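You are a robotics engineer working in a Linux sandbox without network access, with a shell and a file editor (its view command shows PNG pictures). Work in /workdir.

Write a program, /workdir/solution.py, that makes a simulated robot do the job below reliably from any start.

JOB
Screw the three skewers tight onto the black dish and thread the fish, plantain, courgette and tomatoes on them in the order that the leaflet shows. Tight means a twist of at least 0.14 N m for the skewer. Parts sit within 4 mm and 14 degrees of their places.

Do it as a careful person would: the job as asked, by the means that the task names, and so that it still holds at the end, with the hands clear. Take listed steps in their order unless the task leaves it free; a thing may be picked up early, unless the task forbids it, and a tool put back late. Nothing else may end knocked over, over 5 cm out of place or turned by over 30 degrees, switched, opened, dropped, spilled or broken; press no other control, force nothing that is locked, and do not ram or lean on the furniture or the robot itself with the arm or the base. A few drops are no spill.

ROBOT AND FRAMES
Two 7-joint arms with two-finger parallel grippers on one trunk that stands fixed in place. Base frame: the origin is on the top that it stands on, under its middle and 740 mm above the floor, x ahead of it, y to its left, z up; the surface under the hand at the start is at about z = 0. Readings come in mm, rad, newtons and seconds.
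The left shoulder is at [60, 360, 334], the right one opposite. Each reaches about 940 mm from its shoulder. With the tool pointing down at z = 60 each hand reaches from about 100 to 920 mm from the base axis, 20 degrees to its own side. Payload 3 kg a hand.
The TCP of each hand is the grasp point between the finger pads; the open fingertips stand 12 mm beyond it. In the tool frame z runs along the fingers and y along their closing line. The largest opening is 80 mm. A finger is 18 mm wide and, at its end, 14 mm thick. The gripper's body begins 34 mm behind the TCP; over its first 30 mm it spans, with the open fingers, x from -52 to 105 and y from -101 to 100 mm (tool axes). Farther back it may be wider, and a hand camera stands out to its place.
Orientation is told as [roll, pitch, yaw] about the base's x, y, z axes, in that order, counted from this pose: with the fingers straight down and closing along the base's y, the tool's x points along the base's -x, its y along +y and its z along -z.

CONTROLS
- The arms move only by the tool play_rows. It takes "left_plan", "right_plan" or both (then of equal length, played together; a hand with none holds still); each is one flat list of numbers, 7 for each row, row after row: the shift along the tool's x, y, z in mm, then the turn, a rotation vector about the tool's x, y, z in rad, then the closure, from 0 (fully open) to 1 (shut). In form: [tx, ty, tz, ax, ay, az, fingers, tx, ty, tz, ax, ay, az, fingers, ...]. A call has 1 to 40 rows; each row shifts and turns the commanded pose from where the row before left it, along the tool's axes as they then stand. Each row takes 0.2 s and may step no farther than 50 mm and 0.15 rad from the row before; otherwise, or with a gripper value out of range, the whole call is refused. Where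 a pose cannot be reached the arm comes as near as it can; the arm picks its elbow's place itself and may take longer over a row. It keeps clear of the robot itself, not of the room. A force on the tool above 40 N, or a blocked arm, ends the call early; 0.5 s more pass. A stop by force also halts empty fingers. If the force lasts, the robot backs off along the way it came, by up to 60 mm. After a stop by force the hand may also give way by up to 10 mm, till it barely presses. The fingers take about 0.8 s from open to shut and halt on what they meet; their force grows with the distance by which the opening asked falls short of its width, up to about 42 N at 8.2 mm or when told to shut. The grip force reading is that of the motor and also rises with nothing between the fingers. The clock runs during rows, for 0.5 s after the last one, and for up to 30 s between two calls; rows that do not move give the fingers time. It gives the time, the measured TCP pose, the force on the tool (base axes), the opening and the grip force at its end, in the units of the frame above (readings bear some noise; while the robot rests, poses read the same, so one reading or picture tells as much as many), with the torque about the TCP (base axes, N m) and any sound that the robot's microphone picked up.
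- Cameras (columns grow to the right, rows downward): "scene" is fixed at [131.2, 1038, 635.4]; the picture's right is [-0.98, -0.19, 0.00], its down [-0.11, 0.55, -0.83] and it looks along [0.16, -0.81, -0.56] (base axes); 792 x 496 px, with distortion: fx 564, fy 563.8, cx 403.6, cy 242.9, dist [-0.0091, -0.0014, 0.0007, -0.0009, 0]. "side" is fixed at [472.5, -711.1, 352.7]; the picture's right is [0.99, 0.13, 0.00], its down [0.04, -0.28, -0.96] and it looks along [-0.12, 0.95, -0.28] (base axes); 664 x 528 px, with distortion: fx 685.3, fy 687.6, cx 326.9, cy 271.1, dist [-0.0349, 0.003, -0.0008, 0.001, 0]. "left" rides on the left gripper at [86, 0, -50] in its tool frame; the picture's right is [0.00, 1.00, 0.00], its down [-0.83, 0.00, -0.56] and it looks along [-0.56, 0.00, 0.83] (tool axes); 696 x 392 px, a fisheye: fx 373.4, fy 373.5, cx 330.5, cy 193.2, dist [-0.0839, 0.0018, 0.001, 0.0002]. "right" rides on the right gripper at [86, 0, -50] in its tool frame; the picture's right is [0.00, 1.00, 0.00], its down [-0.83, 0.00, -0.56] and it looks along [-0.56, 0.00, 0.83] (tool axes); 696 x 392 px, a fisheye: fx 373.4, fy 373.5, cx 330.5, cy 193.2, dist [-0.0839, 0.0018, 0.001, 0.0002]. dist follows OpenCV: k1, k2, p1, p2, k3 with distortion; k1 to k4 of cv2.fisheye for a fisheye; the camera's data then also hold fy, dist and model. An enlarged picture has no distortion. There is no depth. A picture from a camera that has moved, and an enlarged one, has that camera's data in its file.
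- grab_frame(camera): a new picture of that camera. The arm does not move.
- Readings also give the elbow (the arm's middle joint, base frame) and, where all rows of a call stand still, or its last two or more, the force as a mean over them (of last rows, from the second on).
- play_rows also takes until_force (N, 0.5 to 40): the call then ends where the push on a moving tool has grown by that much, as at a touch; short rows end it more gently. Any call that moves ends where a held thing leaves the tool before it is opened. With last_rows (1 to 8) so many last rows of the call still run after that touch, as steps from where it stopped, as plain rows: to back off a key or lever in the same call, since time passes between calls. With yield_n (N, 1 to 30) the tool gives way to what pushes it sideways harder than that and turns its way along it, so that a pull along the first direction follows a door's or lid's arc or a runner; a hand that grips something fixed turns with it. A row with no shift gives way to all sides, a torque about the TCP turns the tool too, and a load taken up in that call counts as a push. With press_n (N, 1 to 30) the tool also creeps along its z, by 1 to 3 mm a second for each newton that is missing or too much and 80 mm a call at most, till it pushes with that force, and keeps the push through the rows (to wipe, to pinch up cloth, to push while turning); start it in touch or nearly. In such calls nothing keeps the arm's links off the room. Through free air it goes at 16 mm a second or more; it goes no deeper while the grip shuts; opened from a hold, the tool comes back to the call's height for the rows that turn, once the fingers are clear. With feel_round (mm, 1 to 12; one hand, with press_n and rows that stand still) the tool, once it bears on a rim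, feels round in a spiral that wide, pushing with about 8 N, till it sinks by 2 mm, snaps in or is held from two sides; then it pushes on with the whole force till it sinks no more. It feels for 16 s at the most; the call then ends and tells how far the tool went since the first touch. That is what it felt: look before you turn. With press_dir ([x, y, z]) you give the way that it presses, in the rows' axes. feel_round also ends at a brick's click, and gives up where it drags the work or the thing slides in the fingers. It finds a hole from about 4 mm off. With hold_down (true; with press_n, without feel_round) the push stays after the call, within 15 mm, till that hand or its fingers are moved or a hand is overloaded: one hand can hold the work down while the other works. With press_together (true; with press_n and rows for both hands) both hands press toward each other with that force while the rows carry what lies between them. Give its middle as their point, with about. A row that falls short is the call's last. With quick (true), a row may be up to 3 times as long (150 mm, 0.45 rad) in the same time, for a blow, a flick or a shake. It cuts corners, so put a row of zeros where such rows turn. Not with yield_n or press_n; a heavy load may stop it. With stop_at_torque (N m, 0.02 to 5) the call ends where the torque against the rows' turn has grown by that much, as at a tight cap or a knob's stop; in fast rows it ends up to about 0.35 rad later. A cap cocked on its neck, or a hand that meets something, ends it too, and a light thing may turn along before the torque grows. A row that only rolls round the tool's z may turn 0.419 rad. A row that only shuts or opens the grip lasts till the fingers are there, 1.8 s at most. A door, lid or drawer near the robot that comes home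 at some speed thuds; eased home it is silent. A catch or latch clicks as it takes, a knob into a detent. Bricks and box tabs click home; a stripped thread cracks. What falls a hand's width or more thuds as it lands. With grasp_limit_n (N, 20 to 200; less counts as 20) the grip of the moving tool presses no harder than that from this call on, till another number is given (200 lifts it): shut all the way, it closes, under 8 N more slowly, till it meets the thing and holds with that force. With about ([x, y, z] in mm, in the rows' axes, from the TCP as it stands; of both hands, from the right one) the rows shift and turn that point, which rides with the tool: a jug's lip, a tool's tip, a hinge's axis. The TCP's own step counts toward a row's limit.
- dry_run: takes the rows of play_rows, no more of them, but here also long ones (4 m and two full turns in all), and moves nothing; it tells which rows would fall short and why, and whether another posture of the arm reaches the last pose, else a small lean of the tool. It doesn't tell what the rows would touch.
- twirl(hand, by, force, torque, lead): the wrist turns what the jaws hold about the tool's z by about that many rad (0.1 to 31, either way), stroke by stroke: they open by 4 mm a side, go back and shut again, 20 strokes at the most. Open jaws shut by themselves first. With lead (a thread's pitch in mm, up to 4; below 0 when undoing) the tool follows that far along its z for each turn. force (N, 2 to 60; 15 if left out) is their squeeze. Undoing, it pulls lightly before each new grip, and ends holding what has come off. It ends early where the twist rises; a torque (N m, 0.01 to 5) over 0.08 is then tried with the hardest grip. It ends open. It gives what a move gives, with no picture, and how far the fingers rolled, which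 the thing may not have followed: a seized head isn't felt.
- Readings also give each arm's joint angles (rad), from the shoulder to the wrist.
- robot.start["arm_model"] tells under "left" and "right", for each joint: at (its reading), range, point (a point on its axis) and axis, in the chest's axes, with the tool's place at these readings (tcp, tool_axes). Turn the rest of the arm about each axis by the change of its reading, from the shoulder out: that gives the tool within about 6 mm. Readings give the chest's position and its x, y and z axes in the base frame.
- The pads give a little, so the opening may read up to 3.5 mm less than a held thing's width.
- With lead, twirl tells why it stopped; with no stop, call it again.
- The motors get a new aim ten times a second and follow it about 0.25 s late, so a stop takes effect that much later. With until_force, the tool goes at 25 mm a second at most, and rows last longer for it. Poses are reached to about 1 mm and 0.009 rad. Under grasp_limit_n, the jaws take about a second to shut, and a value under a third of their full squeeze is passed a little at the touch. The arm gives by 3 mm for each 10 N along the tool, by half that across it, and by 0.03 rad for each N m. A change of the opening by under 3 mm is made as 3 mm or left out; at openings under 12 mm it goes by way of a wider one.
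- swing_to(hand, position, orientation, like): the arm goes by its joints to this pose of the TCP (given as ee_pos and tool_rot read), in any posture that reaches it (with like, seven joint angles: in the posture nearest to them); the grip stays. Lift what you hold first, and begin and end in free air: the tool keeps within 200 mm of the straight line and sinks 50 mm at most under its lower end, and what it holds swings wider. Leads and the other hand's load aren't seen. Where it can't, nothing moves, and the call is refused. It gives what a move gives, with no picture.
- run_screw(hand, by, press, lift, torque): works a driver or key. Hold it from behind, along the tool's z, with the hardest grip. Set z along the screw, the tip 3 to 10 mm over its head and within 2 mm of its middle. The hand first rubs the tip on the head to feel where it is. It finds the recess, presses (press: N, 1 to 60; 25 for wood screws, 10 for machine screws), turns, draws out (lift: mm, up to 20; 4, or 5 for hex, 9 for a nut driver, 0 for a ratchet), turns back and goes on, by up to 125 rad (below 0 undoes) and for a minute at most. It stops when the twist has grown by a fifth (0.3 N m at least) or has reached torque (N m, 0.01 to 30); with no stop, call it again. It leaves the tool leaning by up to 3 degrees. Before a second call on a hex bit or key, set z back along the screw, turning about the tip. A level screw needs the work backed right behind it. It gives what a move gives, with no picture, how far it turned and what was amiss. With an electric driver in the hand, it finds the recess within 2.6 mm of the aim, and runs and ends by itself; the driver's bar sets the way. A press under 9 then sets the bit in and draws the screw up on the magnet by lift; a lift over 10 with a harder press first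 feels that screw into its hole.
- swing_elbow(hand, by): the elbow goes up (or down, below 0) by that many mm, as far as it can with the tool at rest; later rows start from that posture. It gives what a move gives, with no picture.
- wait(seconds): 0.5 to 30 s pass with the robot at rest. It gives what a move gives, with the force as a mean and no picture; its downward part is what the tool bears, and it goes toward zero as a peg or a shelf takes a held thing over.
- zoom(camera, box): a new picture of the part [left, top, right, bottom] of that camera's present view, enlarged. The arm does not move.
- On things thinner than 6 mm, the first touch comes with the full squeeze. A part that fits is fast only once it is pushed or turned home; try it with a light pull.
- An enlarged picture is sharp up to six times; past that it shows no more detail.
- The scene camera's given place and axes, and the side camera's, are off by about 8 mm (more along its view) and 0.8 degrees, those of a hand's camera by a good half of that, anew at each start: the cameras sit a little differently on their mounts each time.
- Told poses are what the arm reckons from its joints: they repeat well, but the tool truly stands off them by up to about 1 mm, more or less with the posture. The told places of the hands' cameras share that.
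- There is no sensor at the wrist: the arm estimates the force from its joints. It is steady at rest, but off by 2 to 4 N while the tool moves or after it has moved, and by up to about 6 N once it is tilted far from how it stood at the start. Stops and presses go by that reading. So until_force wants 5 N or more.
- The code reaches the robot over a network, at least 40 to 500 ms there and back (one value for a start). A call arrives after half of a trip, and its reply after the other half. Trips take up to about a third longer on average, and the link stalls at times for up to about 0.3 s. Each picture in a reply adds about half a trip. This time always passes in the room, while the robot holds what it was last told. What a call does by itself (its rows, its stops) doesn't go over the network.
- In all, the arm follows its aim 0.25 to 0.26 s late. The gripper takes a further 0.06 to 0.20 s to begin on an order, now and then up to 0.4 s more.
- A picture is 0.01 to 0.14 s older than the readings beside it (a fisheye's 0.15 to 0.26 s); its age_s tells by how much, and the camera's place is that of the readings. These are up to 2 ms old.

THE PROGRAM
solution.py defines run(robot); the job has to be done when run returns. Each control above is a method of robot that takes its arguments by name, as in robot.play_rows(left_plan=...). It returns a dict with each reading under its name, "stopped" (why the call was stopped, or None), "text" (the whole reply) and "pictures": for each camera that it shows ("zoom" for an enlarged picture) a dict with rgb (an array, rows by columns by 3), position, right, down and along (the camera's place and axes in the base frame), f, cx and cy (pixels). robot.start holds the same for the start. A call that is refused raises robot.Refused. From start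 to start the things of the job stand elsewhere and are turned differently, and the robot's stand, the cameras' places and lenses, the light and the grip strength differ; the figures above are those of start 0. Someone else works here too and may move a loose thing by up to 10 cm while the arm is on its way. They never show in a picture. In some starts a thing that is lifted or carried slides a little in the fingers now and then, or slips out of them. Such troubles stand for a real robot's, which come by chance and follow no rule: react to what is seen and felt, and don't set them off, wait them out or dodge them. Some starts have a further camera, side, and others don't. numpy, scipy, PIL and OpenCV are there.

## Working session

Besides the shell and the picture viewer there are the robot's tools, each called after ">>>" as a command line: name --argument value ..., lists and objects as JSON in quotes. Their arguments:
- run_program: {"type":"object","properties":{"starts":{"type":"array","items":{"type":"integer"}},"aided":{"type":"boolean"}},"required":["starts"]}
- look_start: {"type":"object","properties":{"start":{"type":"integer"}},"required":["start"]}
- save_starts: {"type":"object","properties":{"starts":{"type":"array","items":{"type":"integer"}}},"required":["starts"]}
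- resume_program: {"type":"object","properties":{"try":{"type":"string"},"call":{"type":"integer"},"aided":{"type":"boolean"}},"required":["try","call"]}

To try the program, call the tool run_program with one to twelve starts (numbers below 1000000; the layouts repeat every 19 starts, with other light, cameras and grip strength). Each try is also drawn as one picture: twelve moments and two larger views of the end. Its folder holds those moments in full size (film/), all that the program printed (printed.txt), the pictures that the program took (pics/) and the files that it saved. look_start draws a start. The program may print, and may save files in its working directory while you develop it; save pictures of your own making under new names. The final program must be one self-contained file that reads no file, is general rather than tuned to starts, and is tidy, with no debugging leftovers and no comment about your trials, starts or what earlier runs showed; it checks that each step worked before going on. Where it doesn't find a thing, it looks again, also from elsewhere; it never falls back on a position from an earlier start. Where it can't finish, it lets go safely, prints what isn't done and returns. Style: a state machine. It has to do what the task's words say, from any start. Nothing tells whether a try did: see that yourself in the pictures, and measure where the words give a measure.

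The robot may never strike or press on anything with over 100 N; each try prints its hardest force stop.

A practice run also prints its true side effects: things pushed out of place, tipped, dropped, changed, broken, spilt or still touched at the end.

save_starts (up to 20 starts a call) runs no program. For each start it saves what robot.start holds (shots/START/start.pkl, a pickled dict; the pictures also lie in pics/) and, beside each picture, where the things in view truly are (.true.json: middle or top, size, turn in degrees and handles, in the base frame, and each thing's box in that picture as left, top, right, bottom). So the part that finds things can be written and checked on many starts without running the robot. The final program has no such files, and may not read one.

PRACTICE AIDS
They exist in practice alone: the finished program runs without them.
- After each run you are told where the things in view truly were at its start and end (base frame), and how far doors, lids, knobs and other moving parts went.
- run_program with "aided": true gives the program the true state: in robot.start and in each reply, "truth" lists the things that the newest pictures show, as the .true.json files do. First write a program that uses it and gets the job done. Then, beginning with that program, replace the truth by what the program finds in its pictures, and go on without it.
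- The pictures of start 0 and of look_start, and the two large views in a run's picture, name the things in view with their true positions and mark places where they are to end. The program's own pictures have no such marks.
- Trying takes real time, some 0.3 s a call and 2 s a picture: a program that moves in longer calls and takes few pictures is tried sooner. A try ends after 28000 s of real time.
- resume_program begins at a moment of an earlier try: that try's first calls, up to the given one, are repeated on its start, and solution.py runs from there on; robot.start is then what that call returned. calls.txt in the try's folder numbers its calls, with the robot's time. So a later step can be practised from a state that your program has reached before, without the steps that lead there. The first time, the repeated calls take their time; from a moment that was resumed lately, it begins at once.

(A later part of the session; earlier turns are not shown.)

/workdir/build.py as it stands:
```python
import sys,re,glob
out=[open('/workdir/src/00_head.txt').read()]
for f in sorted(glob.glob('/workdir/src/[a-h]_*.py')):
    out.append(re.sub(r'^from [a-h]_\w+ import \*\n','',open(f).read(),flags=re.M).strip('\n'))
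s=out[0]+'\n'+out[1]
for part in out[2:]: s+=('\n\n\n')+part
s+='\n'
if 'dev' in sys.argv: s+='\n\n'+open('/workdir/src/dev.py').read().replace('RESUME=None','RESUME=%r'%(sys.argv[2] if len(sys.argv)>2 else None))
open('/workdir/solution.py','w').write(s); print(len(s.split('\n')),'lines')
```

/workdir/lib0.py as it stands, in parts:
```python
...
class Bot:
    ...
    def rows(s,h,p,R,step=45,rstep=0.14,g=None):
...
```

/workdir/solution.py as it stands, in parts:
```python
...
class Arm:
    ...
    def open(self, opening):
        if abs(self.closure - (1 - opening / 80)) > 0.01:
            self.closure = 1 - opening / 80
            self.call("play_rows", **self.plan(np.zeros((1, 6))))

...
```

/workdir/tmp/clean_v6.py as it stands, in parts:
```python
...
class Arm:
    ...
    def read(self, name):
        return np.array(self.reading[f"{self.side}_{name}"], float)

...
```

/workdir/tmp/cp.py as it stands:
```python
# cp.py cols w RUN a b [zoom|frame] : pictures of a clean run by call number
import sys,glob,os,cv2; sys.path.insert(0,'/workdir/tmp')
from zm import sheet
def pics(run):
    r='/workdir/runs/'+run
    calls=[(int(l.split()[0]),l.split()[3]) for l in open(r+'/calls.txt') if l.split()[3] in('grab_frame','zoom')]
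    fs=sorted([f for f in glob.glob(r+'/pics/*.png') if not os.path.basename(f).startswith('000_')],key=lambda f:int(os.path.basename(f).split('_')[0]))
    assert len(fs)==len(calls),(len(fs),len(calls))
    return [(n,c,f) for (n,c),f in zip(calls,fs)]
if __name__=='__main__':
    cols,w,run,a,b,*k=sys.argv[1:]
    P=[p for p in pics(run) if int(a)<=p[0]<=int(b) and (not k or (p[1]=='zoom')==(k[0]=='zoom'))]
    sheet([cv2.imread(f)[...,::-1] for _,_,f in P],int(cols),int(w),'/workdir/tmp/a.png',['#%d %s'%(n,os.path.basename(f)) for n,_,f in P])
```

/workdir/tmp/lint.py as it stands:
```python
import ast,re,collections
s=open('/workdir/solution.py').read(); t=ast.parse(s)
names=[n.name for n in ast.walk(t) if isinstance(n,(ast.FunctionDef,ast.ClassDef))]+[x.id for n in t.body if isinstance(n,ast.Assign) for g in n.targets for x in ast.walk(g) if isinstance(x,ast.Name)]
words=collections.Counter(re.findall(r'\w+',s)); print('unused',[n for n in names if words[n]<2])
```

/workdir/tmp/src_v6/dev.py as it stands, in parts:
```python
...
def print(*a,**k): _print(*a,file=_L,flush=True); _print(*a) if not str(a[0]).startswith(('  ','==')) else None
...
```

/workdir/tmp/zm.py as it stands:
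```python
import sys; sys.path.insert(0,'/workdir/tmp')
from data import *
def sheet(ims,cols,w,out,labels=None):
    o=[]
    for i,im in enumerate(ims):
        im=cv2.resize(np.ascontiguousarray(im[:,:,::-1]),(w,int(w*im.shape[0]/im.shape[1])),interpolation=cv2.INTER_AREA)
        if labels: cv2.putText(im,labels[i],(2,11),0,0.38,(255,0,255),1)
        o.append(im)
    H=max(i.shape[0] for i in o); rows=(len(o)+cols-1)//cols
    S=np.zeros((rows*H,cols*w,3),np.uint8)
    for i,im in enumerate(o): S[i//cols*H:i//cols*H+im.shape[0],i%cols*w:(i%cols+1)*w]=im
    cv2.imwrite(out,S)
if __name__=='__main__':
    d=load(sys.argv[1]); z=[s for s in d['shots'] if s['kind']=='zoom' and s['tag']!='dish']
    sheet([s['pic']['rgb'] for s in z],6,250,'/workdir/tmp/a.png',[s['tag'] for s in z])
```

View /workdir/tmp/a.png

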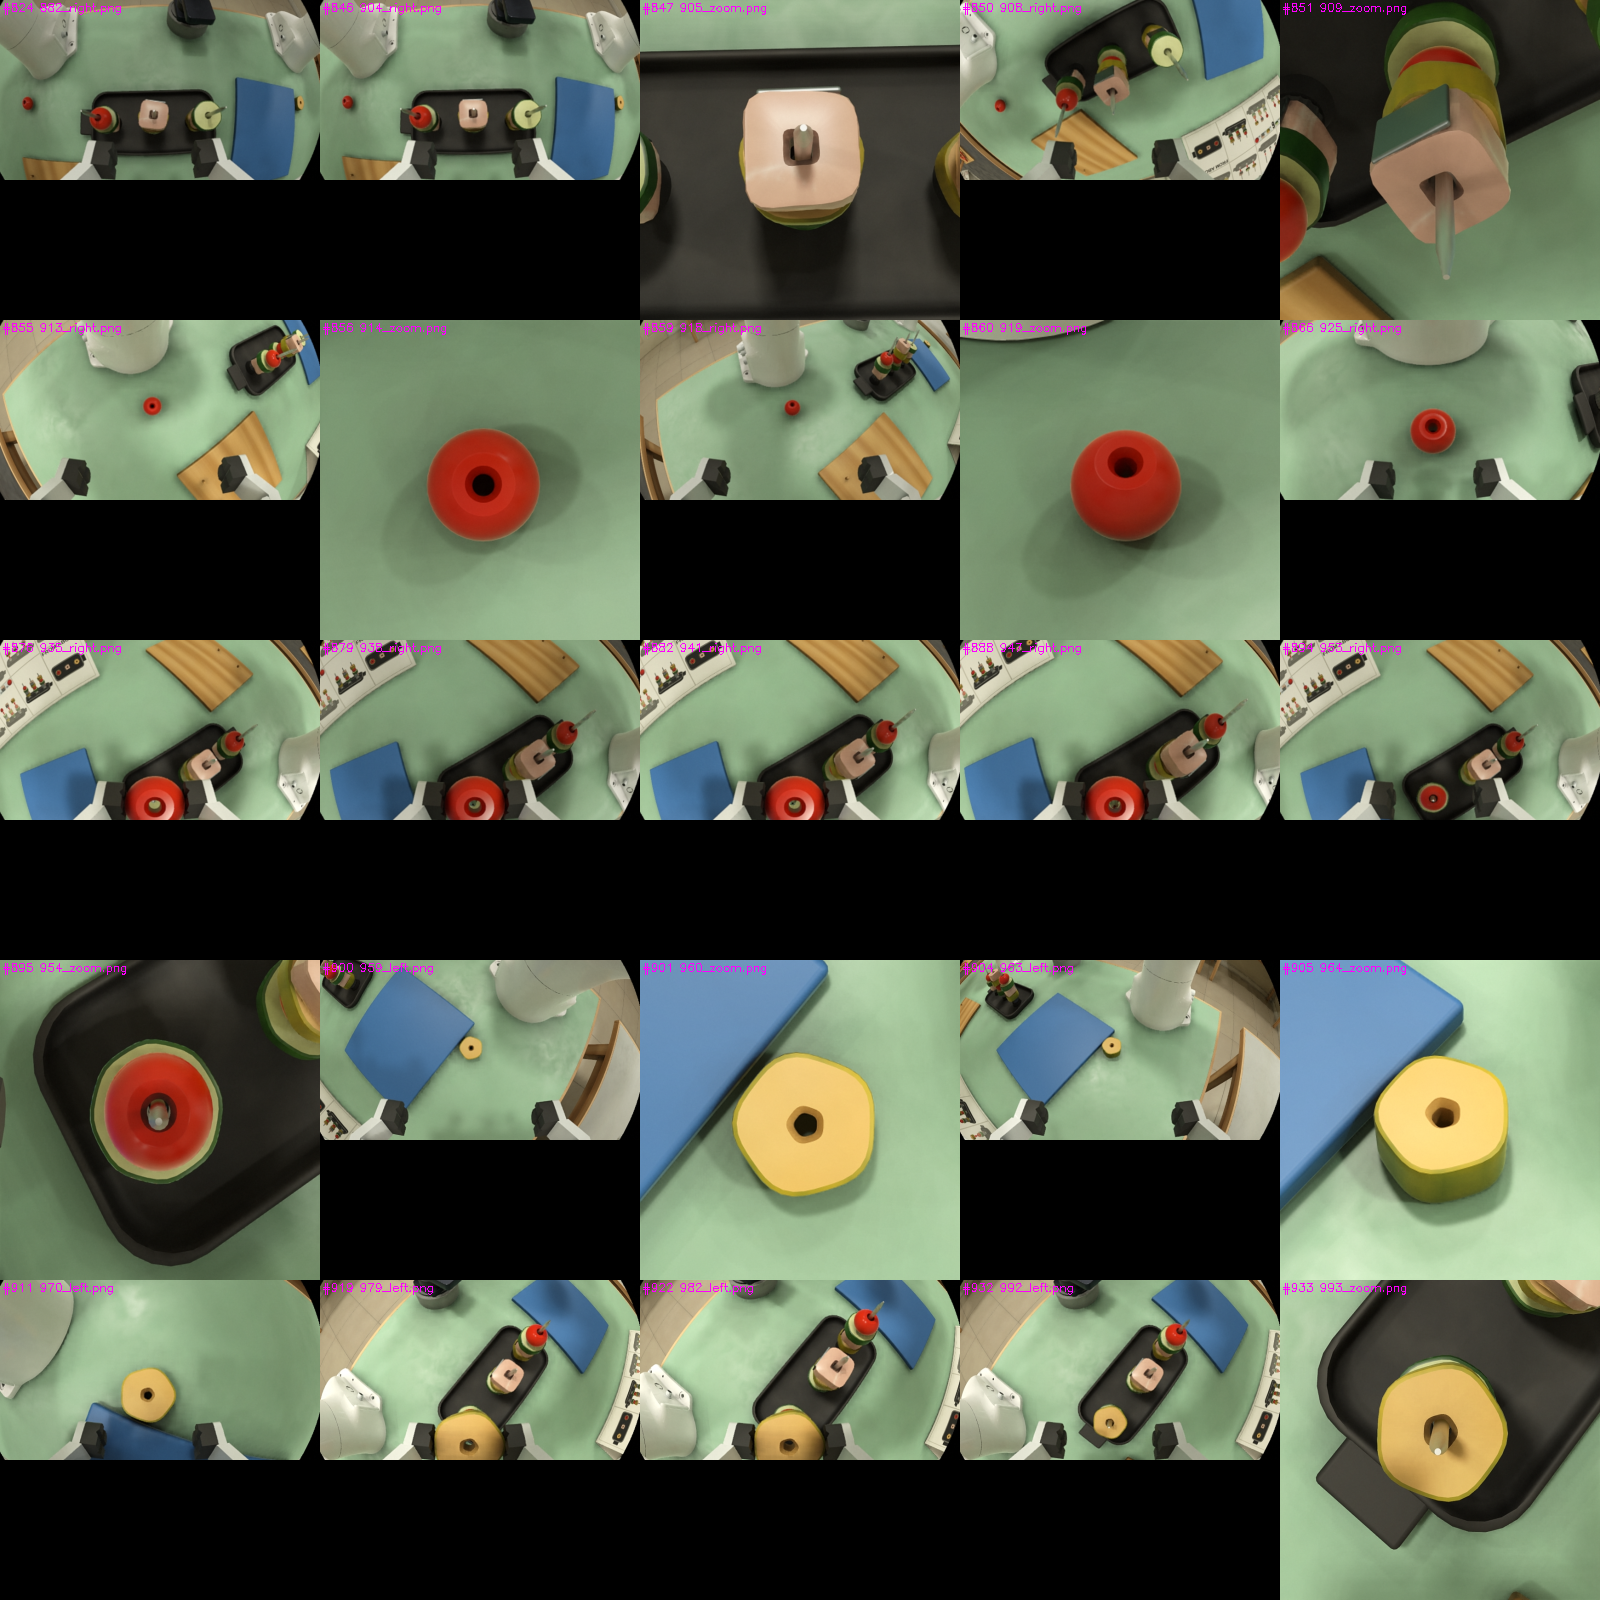

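>>> run_program --starts '[198,199,200,201]' --aided false

```text
start 198: the program ran to its end; ended at 1584 s after 915 calls; force stops 0; side effects: none; picture: runs/090_start198/film.png
truly, at the start (base frame, mm): skewer dish middle [362.0, -108.0, 15.0], turned -84.0 degrees; plantain slice middle [197.0, 13.0, 11.0], turned 159.0 degrees; fish chunk middle [166.0, 286.0, 13.0], turned -40.0 degrees; courgette slice middle [418.0, -515.0, 9.0], turned 65.0 degrees; cherry tomato middle [311.0, -368.0, 26.0], turned -125.0 degrees; courgette slice middle [193.0, -447.0, 9.0], turned 138.0 degrees; cherry tomato middle [503.0, -448.0, 14.0], turned 64.0 degrees; plantain slice middle [389.0, 141.0, 23.0], turned -166.0 degrees; fish chunk middle [274.0, 126.0, 25.0], turned 3.0 degrees; fish chunk middle [402.0, 296.0, 25.0], turned -39.0 degrees; courgette slice middle [479.0, -207.0, 9.0], turned 174.0 degrees; cherry tomato middle [182.0, -353.0, 14.0], turned -61.0 degrees; plantain slice middle [181.0, 164.0, 11.0], turned 131.0 degrees; skewer middle [280.0, -445.0, 85.0], turned -90.0 degrees; skewer middle [355.0, -445.0, 85.0], turned -90.0 degrees; skewer middle [430.0, -445.0, 85.0], turned -90.0 degrees
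truly, at the end (base frame, mm): skewer dish middle [364.0, -104.0, 15.0], turned -85.0 degrees; plantain slice middle [363.0, -92.0, 92.0], turned -13.0 degrees; fish chunk middle [363.0, -92.0, 115.0], turned -85.0 degrees; courgette slice middle [370.0, -166.0, 70.0], turned 174.0 degrees; cherry tomato middle [370.0, -166.0, 92.0], turned -138.0 degrees; courgette slice middle [356.0, -17.0, 91.0], turned -9.0 degrees; cherry tomato middle [363.0, -93.0, 67.0], turned 99.0 degrees; plantain slice middle [356.0, -18.0, 47.0], turned -154.0 degrees; fish chunk middle [370.0, -167.0, 49.0], turned -87.0 degrees; fish chunk middle [356.0, -17.0, 70.0], turned -85.0 degrees; courgette slice middle [363.0, -92.0, 45.0], turned -158.0 degrees; cherry tomato middle [357.0, -18.0, 113.0], turned -17.0 degrees; plantain slice middle [370.0, -167.0, 117.0], turned 60.0 degrees; skewer middle [370.0, -167.0, 91.0], turned -102.0 degrees; skewer middle [356.0, -18.0, 91.0], turned -27.0 degrees; skewer middle [363.0, -92.0, 91.0], turned -41.0 degrees
carry: the fish has slipped out of the fingers
inspect: the fish is not on its post

start 199: the program ran to its end; ended at 1350 s after 818 calls; force stops 0; side effects: grill tomato0 broken; picture: runs/090_start199/film.png
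truly, at the start (base frame, mm): skewer dish middle [306.0, 3.0, 15.0], turned -83.0 degrees; plantain slice middle [266.0, 293.0, 23.0], turned 100.0 degrees; fish chunk middle [257.0, 420.0, 19.0], turned -37.0 degrees; courgette slice middle [183.0, -84.0, 9.0], turned -11.0 degrees; cherry tomato middle [443.0, 1.0, 14.0], turned -127.0 degrees; courgette slice middle [507.0, -379.0, 9.0], turned -89.0 degrees; cherry tomato middle [294.0, -276.0, 26.0], turned 167.0 degrees; plantain slice middle [431.0, 443.0, 18.0], turned -26.0 degrees; fish chunk middle [440.0, 267.0, 25.0], turned 147.0 degrees; fish chunk middle [432.0, 193.0, 13.0], turned 49.0 degrees; courgette slice middle [224.0, -263.0, 9.0], turned 76.0 degrees; cherry tomato middle [322.0, -429.0, 14.0], turned 82.0 degrees; plantain slice middle [202.0, 229.0, 11.0], turned 23.0 degrees; skewer middle [295.0, -326.0, 85.0], turned -90.0 degrees; skewer middle [370.0, -326.0, 85.0], turned -90.0 degrees; skewer middle [445.0, -326.0, 85.0], turned -90.0 degrees
truly, at the end (base frame, mm): skewer dish middle [305.0, 0.0, 15.0], turned -84.0 degrees; plantain slice middle [312.0, -62.0, 117.0], turned 130.0 degrees; fish chunk middle [304.0, 13.0, 115.0], turned -83.0 degrees; courgette slice middle [304.0, 13.0, 45.0], turned 15.0 degrees; cherry tomato middle [304.0, 12.0, 67.0], turned -170.0 degrees; courgette slice middle [296.0, 86.0, 91.0], turned -8.0 degrees; cherry tomato middle [295.0, 87.0, 113.0], turned -164.0 degrees; plantain slice middle [296.0, 86.0, 47.0], turned 61.0 degrees; fish chunk middle [295.0, 86.0, 70.0], turned -90.0 degrees; fish chunk middle [312.0, -63.0, 49.0], turned -90.0 degrees; courgette slice middle [312.0, -62.0, 70.0], turned -178.0 degrees; cherry tomato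 middle [312.0, -62.0, 92.0], turned 79.0 degrees; plantain slice middle [305.0, 13.0, 92.0], turned 132.0 degrees; skewer middle [312.0, -63.0, 91.0], turned -113.0 degrees; skewer middle [296.0, 87.0, 91.0], turned -24.0 degrees; skewer middle [304.0, 12.0, 91.0], turned -71.0 degrees

start 200: the program ran to its end; ended at 1329 s after 855 calls; force stops 0; side effects: none; picture: runs/090_start200/film.png
truly, at the start (base frame, mm): skewer dish middle [395.0, -107.0, 15.0], turned -5.0 degrees; plantain slice middle [433.0, 270.0, 11.0], turned -128.0 degrees; fish chunk middle [267.0, 65.0, 25.0], turned 20.0 degrees; courgette slice middle [384.0, -233.0, 9.0], turned -13.0 degrees; cherry tomato middle [180.0, -404.0, 14.0], turned -114.0 degrees; courgette slice middle [469.0, -494.0, 9.0], turned 125.0 degrees; cherry tomato middle [503.0, -328.0, 14.0], turned 168.0 degrees; plantain slice middle [254.0, 312.0, 11.0], turned -109.0 degrees; fish chunk middle [433.0, 179.0, 25.0], turned -146.0 degrees; fish chunk middle [343.0, 120.0, 25.0], turned 11.0 degrees; courgette slice middle [525.0, -266.0, 9.0], turned -112.0 degrees; cherry tomato middle [367.0, -535.0, 14.0], turned -133.0 degrees; plantain slice middle [193.0, 238.0, 11.0], turned -166.0 degrees; skewer middle [241.0, -455.0, 85.0], turned -90.0 degrees; skewer middle [316.0, -456.0, 85.0], turned -90.0 degrees; skewer middle [391.0, -456.0, 85.0], turned -90.0 degrees
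truly, at the end (base frame, mm): skewer dish middle [396.0, -111.0, 15.0], turned -6.0 degrees; plantain slice middle [309.0, -102.0, 47.0], turned -79.0 degrees; fish chunk middle [384.0, -109.0, 115.0], turned -7.0 degrees; courgette slice middle [384.0, -110.0, 45.0], turned -25.0 degrees; cherry tomato middle [309.0, -102.0, 113.0], turned -29.0 degrees; courgette slice middle [459.0, -118.0, 70.0], turned 174.0 degrees; cherry tomato middle [458.0, -118.0, 92.0], turned -162.0 degrees; plantain slice middle [457.0, -117.0, 117.0], turned 138.0 degrees; fish chunk middle [309.0, -102.0, 70.0], turned -9.0 degrees; fish chunk middle [458.0, -118.0, 49.0], turned 7.0 degrees; courgette slice middle [308.0, -102.0, 91.0], turned -109.0 degrees; cherry tomato middle [384.0, -109.0, 67.0], turned 81.0 degrees; plantain slice middle [384.0, -109.0, 92.0], turned 137.0 degrees; skewer middle [458.0, -118.0, 91.0], turned -125.0 degrees; skewer middle [309.0, -102.0, 91.0], turned -39.0 degrees; skewer middle [384.0, -110.0, 91.0], turned -20.0 degrees

start 201: the program ran to its end; ended at 1805 s after 1073 calls; force stops 0; side effects: none; picture: runs/090_start201/film.png
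truly, at the start (base frame, mm): skewer dish middle [327.0, -14.0, 15.0], turned -85.0 degrees; plantain slice middle [192.0, -64.0, 11.0], turned 29.0 degrees; fish chunk middle [335.0, 257.0, 25.0], turned -30.0 degrees; courgette slice middle [327.0, -242.0, 21.0], turned 84.0 degrees; cherry tomato middle [193.0, -163.0, 14.0], turned 0.0 degrees; courgette slice middle [186.0, -252.0, 9.0], turned -61.0 degrees; cherry tomato middle [521.0, -238.0, 14.0], turned -39.0 degrees; plantain slice middle [187.0, 33.0, 11.0], turned -147.0 degrees; fish chunk middle [218.0, 382.0, 13.0], turned 29.0 degrees; fish chunk middle [342.0, 394.0, 13.0], turned 5.0 degrees; courgette slice middle [210.0, -403.0, 9.0], turned -2.0 degrees; cherry tomato middle [489.0, -102.0, 14.0], turned 118.0 degrees; plantain slice middle [491.0, 162.0, 17.0], turned 53.0 degrees; skewer middle [269.0, -351.0, 85.0], turned -86.0 degrees; skewer middle [344.0, -346.0, 85.0], turned -86.0 degrees; skewer middle [419.0, -341.0, 85.0], turned -86.0 degrees
truly, at the end (base frame, mm): skewer dish middle [329.0, -18.0, 15.0], turned -86.0 degrees; plantain slice middle [333.0, -81.0, 117.0], turned 58.0 degrees; fish chunk middle [332.0, -80.0, 49.0], turned -87.0 degrees; courgette slice middle [327.0, -6.0, 45.0], turned 119.0 degrees; cherry tomato middle [328.0, -6.0, 67.0], turned 10.0 degrees; courgette slice middle [332.0, -81.0, 70.0], turned 68.0 degrees; cherry tomato middle [322.0, 68.0, 113.0], turned 162.0 degrees; plantain slice middle [323.0, 69.0, 47.0], turned -157.0 degrees; fish chunk middle [328.0, -7.0, 115.0], turned -89.0 degrees; fish chunk middle [322.0, 68.0, 70.0], turned -81.0 degrees; courgette slice middle [323.0, 69.0, 91.0], turned 176.0 degrees; cherry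 tomato middle [333.0, -81.0, 92.0], turned 102.0 degrees; plantain slice middle [328.0, -5.0, 92.0], turned -157.0 degrees; skewer middle [333.0, -81.0, 91.0], turned -111.0 degrees; skewer middle [323.0, 69.0, 91.0], turned 84.0 degrees; skewer middle [328.0, -6.0, 91.0], turned -24.0 degrees
align: the tomato has slipped out of the fingers
inspect: the tomato is not on its post
carry: the fish has slipped out of the fingers
inspect: the fish is not on its post
```

```bash
cd /workdir; cmp solution.py tmp/clean_v6.py && echo v6; cat tmp/cs.py; python - <<'E'
import itertools
L=[l.split() for l in open('runs/090_start199/calls.txt')]
print(L[:2])
out=[]
for k,g in itertools.groupby(L,key=lambda l:l[3]):
    g=list(g); 
    if k=='play_rows' and len(g)>=5: out.append((g[0][0],len(g),round(float(g[-1][1])-float(g[0][1]),1)))
print(out)
E
python tmp/cp.py 8 200 090_start199 430 818 zoom
```

```text
v6
import sys,re
r=sys.argv[1]
L=[l.split() for l in open(f'/workdir/runs/{r}/calls.txt')]
ab=dict(play_rows='p',swing_to='s',wait='w',grab_frame='G',zoom='Z',dry_run='d',twirl='T')
s=''.join(ab.get(l[3],'?') for l in L)
# split at each 'locate' (two looks with zoom)
for m in re.finditer(r's+wGZ(?:s+wGZ)+.*?(?=s+wGZs+wGZ|$)',s): print(m.start()+1,re.sub(r'p{6,}',lambda k:'p%d'%len(k[0]),m[0]))
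[['1', '1.6', 's', 'play_rows'], ['2', '3.0', 's', 'play_rows']]
[('107', 10, 20.7), ('157', 5, 6.3), ('179', 10, 21.1), ('229', 5, 6.2), ('251', 10, 21.1), ('303', 6, 10.7), ('334', 9, 13.0), ('372', 9, 12.8), ('407', 8, 10.2), ('422', 8, 13.0), ('452', 13, 17.6), ('501', 9, 12.0), ('517', 9, 12.9), ('560', 7, 11.2), ('596', 9, 13.3), ('634', 7, 11.0), ('755', 7, 11.7), ('789', 8, 14.7), ('804', 7, 11.9)]
```

View /workdir/tmp/a.png

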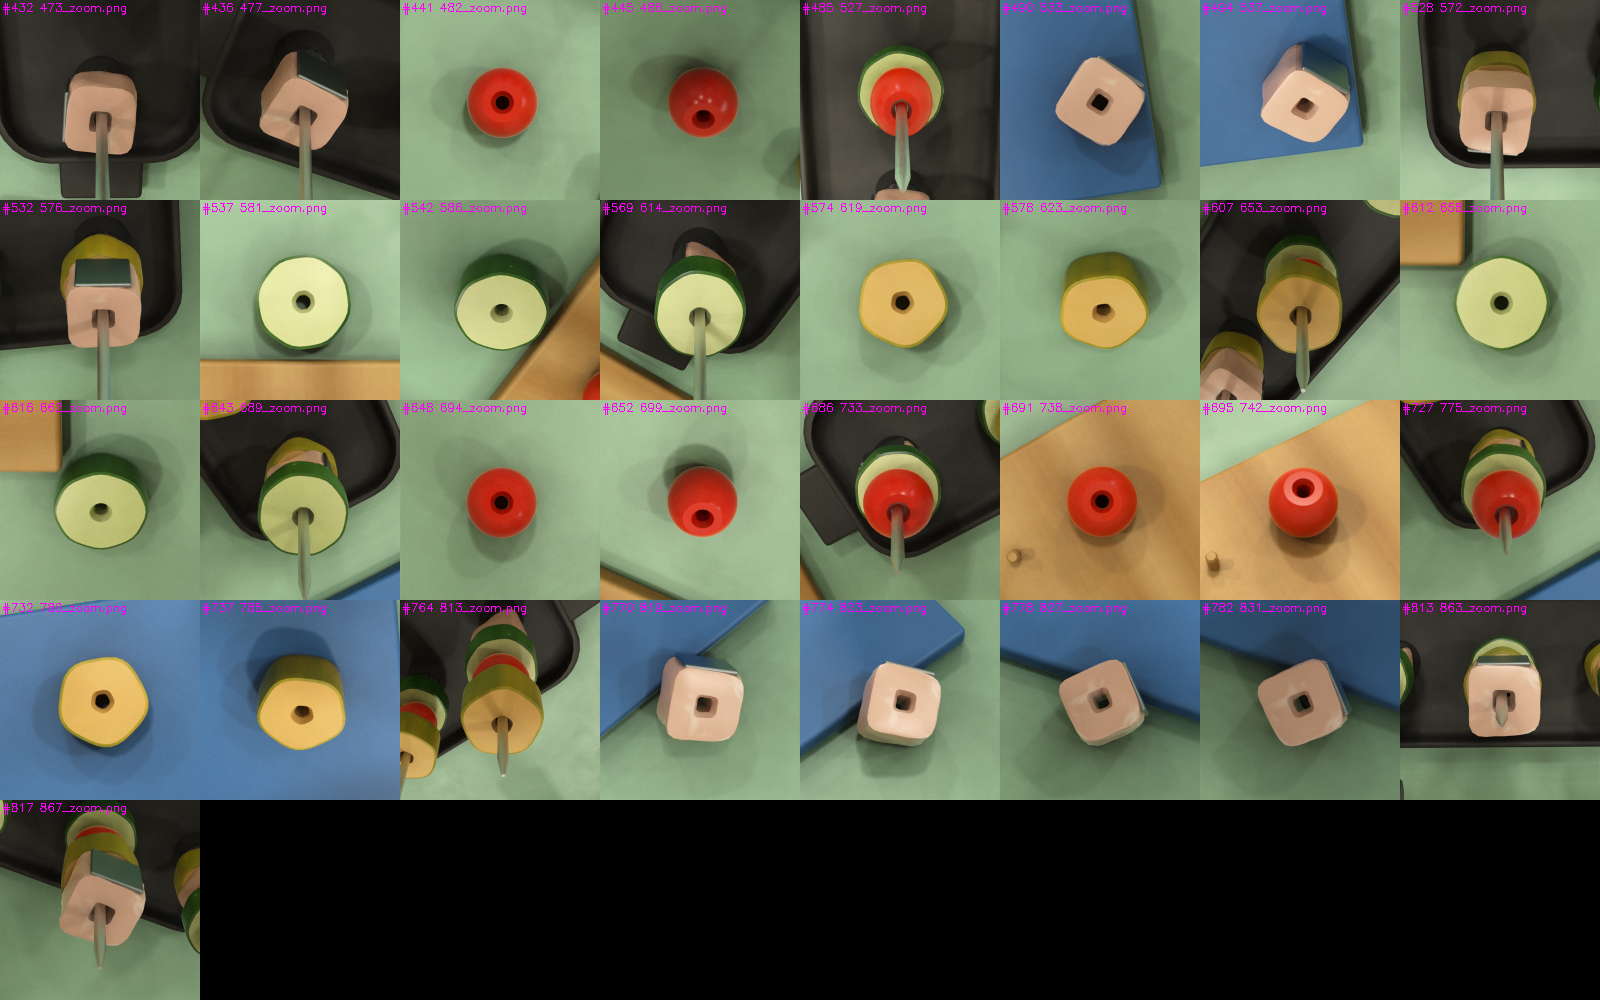

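```bash
cd /workdir; sed -n 446,486p runs/090_start199/calls.txt | awk '{printf "%s:%s:%s ",$1,$2,$4}'; echo; ls runs/090_start199/pics | grep png | sed -n '/^4[89]/p;/^5[012]/p' | tr '\n' ' '; echo; grep -h 'eased' runs/0[78]*/log.txt | awk '{print $2}' | sort -n | uniq -c | tr '\n' ';'
cat > solution.py <<'E'
def run(robot):
    s=robot.start
    for h in ('left','right'): print(h,s[h+'_ee_pos'],s[h+'_tool_rot'],s[h+'_opening'],s[h+'_gripper_force'],s[h+'_force'])
E
```

```text
446:874.7:play_rows 447:877.4:swing_to 448:877.5:dry_run 449:879.3:play_rows 450:880.4:wait 451:880.5:grab_frame 452:883.0:play_rows 453:884.7:play_rows 454:886.1:play_rows 455:887.5:play_rows 456:888.9:play_rows 457:890.4:play_rows 458:891.8:play_rows 459:893.2:play_rows 460:894.6:play_rows 461:896.0:play_rows 462:897.4:play_rows 463:898.8:play_rows 464:900.6:play_rows 465:902.2:swing_to 466:902.3:dry_run 467:903.4:wait 468:903.5:grab_frame 469:904.7:play_rows 470:905.8:wait 471:905.9:grab_frame 472:906.8:play_rows 473:907.9:wait 474:908.0:grab_frame 475:908.9:play_rows 476:912.7:play_rows 477:913.8:wait 478:913.9:grab_frame 479:917.0:play_rows 480:918.0:play_rows 481:919.6:play_rows 482:920.6:play_rows 483:921.7:wait 484:921.8:grab_frame 485:922.0:zoom 486:923.3:play_rows 
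481_left.png 482_zoom.png 485_left.png 486_zoom.png 493_left.png 510_left.png 513_left.png 516_left.png 520_left.png 526_left.png 527_zoom.png 
    251 1;     83 2;    134 3;     57 4;     45 5;    229 6;     78 7;     44 8;     29 9;     21 10;     11 11;     25 12;     18 13;      1 17;
```

>>> resume_program --try "090_start199" --call 464

```text
start 199: the program ran to its end; ended at 901 s after 0 calls; force stops 0; side effects: grill tomato0 broken; grill tomato0 is still touched; picture: runs/091_start199/film.png
truly, at the start (base frame, mm): skewer dish middle [306.0, 3.0, 15.0], turned -83.0 degrees; plantain slice middle [266.0, 293.0, 23.0], turned 100.0 degrees; fish chunk middle [257.0, 420.0, 19.0], turned -37.0 degrees; courgette slice middle [183.0, -84.0, 9.0], turned -11.0 degrees; cherry tomato middle [443.0, 1.0, 14.0], turned -127.0 degrees; courgette slice middle [507.0, -379.0, 9.0], turned -89.0 degrees; cherry tomato middle [294.0, -276.0, 26.0], turned 167.0 degrees; plantain slice middle [431.0, 443.0, 18.0], turned -26.0 degrees; fish chunk middle [440.0, 267.0, 25.0], turned 147.0 degrees; fish chunk middle [432.0, 193.0, 13.0], turned 49.0 degrees; courgette slice middle [224.0, -263.0, 9.0], turned 76.0 degrees; cherry tomato middle [322.0, -429.0, 14.0], turned 82.0 degrees; plantain slice middle [202.0, 229.0, 11.0], turned 23.0 degrees; skewer middle [295.0, -326.0, 85.0], turned -90.0 degrees; skewer middle [370.0, -326.0, 85.0], turned -90.0 degrees; skewer middle [445.0, -326.0, 85.0], turned -90.0 degrees
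truly, at the end (base frame, mm): skewer dish middle [305.0, 0.0, 15.0], turned -84.0 degrees; plantain slice middle [266.0, 293.0, 23.0], turned 100.0 degrees; fish chunk middle [257.0, 420.0, 19.0], turned -36.0 degrees; courgette slice middle [304.0, 13.0, 45.0], turned 15.0 degrees; cherry tomato middle [453.0, -5.0, 233.0], turned -127.0 degrees; courgette slice middle [507.0, -379.0, 9.0], turned -89.0 degrees; cherry tomato middle [294.0, -275.0, 26.0], turned 167.0 degrees; plantain slice middle [297.0, 86.0, 47.0], turned 61.0 degrees; fish chunk middle [440.0, 267.0, 25.0], turned 147.0 degrees; fish chunk middle [312.0, -63.0, 49.0], turned -89.0 degrees; courgette slice middle [224.0, -263.0, 9.0], turned 76.0 degrees; cherry tomato middle [322.0, -429.0, 14.0], turned 82.0 degrees; plantain slice middle [448.0, 83.0, 11.0], turned -32.0 degrees; skewer middle [312.0, -63.0, 91.0], turned -113.0 degrees; skewer middle [296.0, 87.0, 91.0], turned -24.0 degrees; skewer middle [304.0, 12.0, 91.0], turned -71.0 degrees
left [451.4, -4.5, 235.4] [0.002, 0.26, -0.689] 30.0 1.5 [1.1, -1.3, 0.3]
right [190.0, -829.8, 400.0] [0.002, 0.195, -1.3] 80.2 0.0 [1.7, 1.3, 1.3]
```

```bash
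cd /workdir && cat > solution.py <<'E'
def run(robot):
    s=robot.start; h='left'
    print(s[h+'_ee_pos'],s[h+'_tool_rot'],s[h+'_opening'],s[h+'_gripper_force'],s[h+'_force'])
    opening=31.72+1.4
    for _ in range(14):
        c=1-opening/80
        r=robot.play_rows(left_plan=[0,0,0,0,0,0,c-0.06,0,0,0,0,0,0,c],grasp_limit_n=200)
        f=r[h+'_gripper_force']; print('%.2f'%opening,r[h+'_opening'],f,r['time'])
        if 1.2<f<9 or opening<28.7: return
        opening+=0.5 if f>9 else -0.35
E
python - <<'E'
import glob,re,collections
C=collections.Counter(); rows=[]
for f in glob.glob('/workdir/runs/0[6-8]*/log.txt'):
    kind=None
    for l in open(f):
        m=re.match(r"== .* (pick|straighten) \w+ \('(\w+)'",l)
        if m: kind=m[2]
        if l.startswith('   eased') and kind=='tomato' and '081_' not in f:
            a=l.split(); rows.append((int(a[1]),float(a[2]),float(a[3]),float(a[4]),float(a[5]),f.split('/')[3]))
for r in rows: C[r[0],round(r[2],1)]+=1
print(len(rows)); print(sorted(C.items()))
print([r for r in rows if r[3]<31])
E
```

```text
157
[((1, 33.1), 50), ((2, 32.7), 11), ((2, 32.8), 8), ((3, 32.4), 19), ((4, 32.0), 10), ((4, 32.1), 4), ((5, 31.7), 6), ((6, 27.6), 1), ((6, 31.3), 8), ((6, 31.4), 13), ((7, 31.0), 10), ((8, 30.6), 3), ((8, 30.7), 2), ((8, 31.5), 1), ((9, 30.3), 1), ((9, 31.8), 1), ((10, 29.9), 3), ((10, 30.0), 4), ((12, 30.1), 2)]
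[(4, 33.1, 32.03, 30.8, 5.5, '074_start174'), (6, 33.1, 31.37, 30.2, 4.7, '061_start105'), (6, 29.3, 27.6, 28.0, 1.8, '080_start1004'), (10, 33.1, 29.97, 30.1, 1.3, '080_start1004'), (12, 33.1, 30.08, 30.1, 0.6, '080_start1004'), (10, 33.1, 29.97, 30.1, 0.1, '080_start1004'), (10, 33.1, 29.97, 27.6, 19.8, '080_start1004'), (10, 33.1, 29.93, 30.1, 0.1, '080_start1004'), (10, 33.1, 29.97, 30.1, 0.0, '080_start1004'), (10, 33.1, 29.93, 30.1, 0.2, '080_start1004'), (9, 33.1, 30.32, 30.8, 2.3, '080_start1004'), (12, 33.1, 30.08, 28.3, 21.1, '080_start1004'), (10, 33.1, 29.93, 30.1, 0.1, '080_start1004'), (5, 33.1, 31.72, 30.4, 3.8, '064_start122'), (4, 33.1, 32.03, 30.9, 5.1, '064_start124'), (8, 33.1, 30.67, 30.8, 1.8, '064_start124'), (8, 33.1, 31.48, 30.8, 4.2, '074_start172')]
```

>>> resume_program --try "090_start199" --call 452

```text
start 199: the program ran to its end; ended at 884 s after 1 calls; force stops 0; side effects: grill tomato0 is still touched; picture: runs/092_start199/film.png
truly, at the start (base frame, mm): skewer dish middle [306.0, 3.0, 15.0], turned -83.0 degrees; plantain slice middle [266.0, 293.0, 23.0], turned 100.0 degrees; fish chunk middle [257.0, 420.0, 19.0], turned -37.0 degrees; courgette slice middle [183.0, -84.0, 9.0], turned -11.0 degrees; cherry tomato middle [443.0, 1.0, 14.0], turned -127.0 degrees; courgette slice middle [507.0, -379.0, 9.0], turned -89.0 degrees; cherry tomato middle [294.0, -276.0, 26.0], turned 167.0 degrees; plantain slice middle [431.0, 443.0, 18.0], turned -26.0 degrees; fish chunk middle [440.0, 267.0, 25.0], turned 147.0 degrees; fish chunk middle [432.0, 193.0, 13.0], turned 49.0 degrees; courgette slice middle [224.0, -263.0, 9.0], turned 76.0 degrees; cherry tomato middle [322.0, -429.0, 14.0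], turned 82.0 degrees; plantain slice middle [202.0, 229.0, 11.0], turned 23.0 degrees; skewer middle [295.0, -326.0, 85.0], turned -90.0 degrees; skewer middle [370.0, -326.0, 85.0], turned -90.0 degrees; skewer middle [445.0, -326.0, 85.0], turned -90.0 degrees
truly, at the end (base frame, mm): skewer dish middle [305.0, 0.0, 15.0], turned -84.0 degrees; plantain slice middle [266.0, 293.0, 23.0], turned 100.0 degrees; fish chunk middle [257.0, 420.0, 19.0], turned -36.0 degrees; courgette slice middle [304.0, 13.0, 45.0], turned 15.0 degrees; cherry tomato middle [444.0, 2.0, 14.0], turned -127.0 degrees; courgette slice middle [507.0, -379.0, 9.0], turned -89.0 degrees; cherry tomato middle [294.0, -275.0, 26.0], turned 167.0 degrees; plantain slice middle [297.0, 86.0, 47.0], turned 61.0 degrees; fish chunk middle [440.0, 267.0, 25.0], turned 147.0 degrees; fish chunk middle [312.0, -63.0, 49.0], turned -89.0 degrees; courgette slice middle [224.0, -263.0, 9.0], turned 76.0 degrees; cherry tomato middle [322.0, -429.0, 14.0], turned 82.0 degrees; plantain slice middle [448.0, 83.0, 11.0], turned -32.0 degrees; skewer middle [312.0, -63.0, 91.0], turned -113.0 degrees; skewer middle [296.0, 87.0, 91.0], turned -24.0 degrees; skewer middle [304.0, 12.0, 91.0], turned -71.0 degrees
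[442.8, 2.0, 16.5] [0.002, 0.26, -0.689] 47.1 0.1 [1.0, -2.3, 2.7]
33.12 33.4 1.8 884.2
```

```bash
cd /workdir && cp tmp/clean_v6.py solution.py && wc -l solution.py && python tmp/lint.py; python -c "import ast;ast.parse(open('solution.py').read());print('ok')"; grep -n "def ease_shut" -A45 solution.py; grep -nE "open\(|\.save|imwrite|truth|pickle" solution.py
```

```text
2114 solution.py
unused []
ok
638:    def ease_shut(self, widest, narrowest):
639-        """Closes a little farther each time, till the fingers just press; a large step would squeeze with 20 N."""
640-        opening = widest
641-        for _ in range(32):
642-            self.closure = 1 - opening / 80
643-            rows = [0, 0, 0, 0, 0, 0, self.closure - 0.06, 0, 0, 0, 0, 0, 0, self.closure]
644-            self.call("play_rows", **{f"{self.side}_plan": rows}, grasp_limit_n=200)
645-            force = self.read("gripper_force")
646-            if 1.2 < force < 9 or opening < narrowest:
647-                return
648-            opening += 0.5 if force > 9 else -0.35
649-        self.open(widest + 5)
650-
651-    def grip(self, held):
652-        """Shuts the fingers on a thing, no harder than its kind bears."""
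653-        if held.kind in SOFT:
654-            self.ease_shut(held.breadth() + 1.4, min(held.breadth(), np.ptp(held.kind.body[:, 1])) - 3)
655-        else:
656-            self.shut(200 if held.kind is SKEWER else 20)
657-
658-    def twirl(self, angle):
659-        """Spins what the fingers hold; gives how far they rolled, and why they stopped, if they did."""
660-        stopped = self.call("twirl", hand=self.side, by=angle, force=30, torque=0.2, lead=1.0)
661-        self.closure = 1 - float(self.read("opening")) / 80
662-        return float(re.search(r"fingers rolled: (-?[\d.]+)", self.reading["text"])[1]), stopped
663-
664-    def picture(self):
665-        if not self.settled:
666-            self.call("wait", seconds=0.5)
667-        picture = self.robot.grab_frame(camera=self.side)["pictures"][self.side]
668-        if self.table is None:
669-            self.table = table_colour(View(picture, self.pose()[1], self.mount, np.ones(3)))
670-        return self.view(picture)
671-
672-    def enlarged(self, wide, point, radius):
673-        """A close view round a point that the present wide view shows."""
674-        height, width = wide.rgb.shape[:2]
675-        middle = np.clip(wide.pixels(point)[0], 12, [width - 12, height - 12])
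676-        half = max(radius * wide.scale(point), 20)
677-        extent = np.minimum(half, np.minimum(middle, [width, height] - middle))
678-        box = [int(x) for x in (*(middle - extent), *(middle + extent))]
679-        close = self.view(self.robot.zoom(camera=self.side, box=box)["pictures"]["zoom"])
680-        close.wide = wide
681-        return close
682-
683-    def view(self, picture):
627:    def open(self, opening):
649:        self.open(widest + 5)
1495:                arm.open(descent.opening)
1524:        self.arm.open(opening)
1588:            arm.open(80)
1722:        self.arm.open(80)
1981:            arm.open(34)
2072:            arm.open(self.descent.opening)
```

```bash
cd /workdir && ls -d */ | head -30; d=$(ls -d */*_start199 *_start199 2>/dev/null); echo $d; for x in $d; do echo == $x; ls $x | head; done; cat tmp/x.sh
```

```text
__pycache__/
pics/
runs/
shots/
src/
start0/
tmp/
runs/090_start199 runs/091_start199 runs/092_start199
== runs/090_start199
calls.txt
film
film.png
pics
printed.txt
solution.py
== runs/091_start199
calls.txt
film
film.png
printed.txt
solution.py
== runs/092_start199
calls.txt
film
film.png
printed.txt
solution.py
#!/bin/bash
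cd /workdir; f=$(ls /workdir/runs/$1/st_$(printf %04d $2)_*.pkl | tail -1); echo $f; python build.py dev $f; [ -n "$3" ] && cat $3 >> solution.py; true
```

```bash
cd /workdir && sed -n 440,475p runs/090_start199/calls.txt | cut -c1-260; echo; cat runs/090_start199/printed.txt | tail -30 | cut -c1-220; for r in 091 092; do echo == $r; cat runs/${r}_start199/printed.txt | cut -c1-220; tail -25 runs/${r}_start199/solution.py; done
```

```text
440 869.2 s grab_frame
441 869.5 s zoom
442 871.4 s swing_to
443 872.4 s wait
444 872.5 s grab_frame
445 872.8 s zoom
446 874.7 s play_rows
447 877.4 s swing_to
448 877.5 s dry_run
449 879.3 s play_rows
450 880.4 s wait
451 880.5 s grab_frame
452 883.0 s play_rows
453 884.7 s play_rows
454 886.1 s play_rows
455 887.5 s play_rows
456 888.9 s play_rows
457 890.4 s play_rows
458 891.8 s play_rows
459 893.2 s play_rows
460 894.6 s play_rows
461 896.0 s play_rows
462 897.4 s play_rows
463 898.8 s play_rows
464 900.6 s play_rows
465 902.2 s swing_to
466 902.3 s dry_run
467 903.4 s wait
468 903.5 s grab_frame
469 904.7 s play_rows
470 905.8 s wait
471 905.9 s grab_frame
472 906.8 s play_rows
473 907.9 s wait
474 908.0 s grab_frame
475 908.9 s play_rows

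== 091
left [451.4, -4.5, 235.4] [0.002, 0.26, -0.689] 30.0 1.5 [1.1, -1.3, 0.3]
right [190.0, -829.8, 400.0] [0.002, 0.195, -1.3] 80.2 0.0 [1.7, 1.3, 1.3]
def run(robot):
    s=robot.start
    for h in ('left','right'): print(h,s[h+'_ee_pos'],s[h+'_tool_rot'],s[h+'_opening'],s[h+'_gripper_force'],s[h+'_force'])
== 092
[442.8, 2.0, 16.5] [0.002, 0.26, -0.689] 47.1 0.1 [1.0, -2.3, 2.7]
33.12 33.4 1.8 884.2
def run(robot):
    s=robot.start; h='left'
    print(s[h+'_ee_pos'],s[h+'_tool_rot'],s[h+'_opening'],s[h+'_gripper_force'],s[h+'_force'])
    opening=31.72+1.4
    for _ in range(14):
        c=1-opening/80
        r=robot.play_rows(left_plan=[0,0,0,0,0,0,c-0.06,0,0,0,0,0,0,c],grasp_limit_n=200)
        f=r[h+'_gripper_force']; print('%.2f'%opening,r[h+'_opening'],f,r['time'])
        if 1.2<f<9 or opening<28.7: return
        opening+=0.5 if f>9 else -0.35
```

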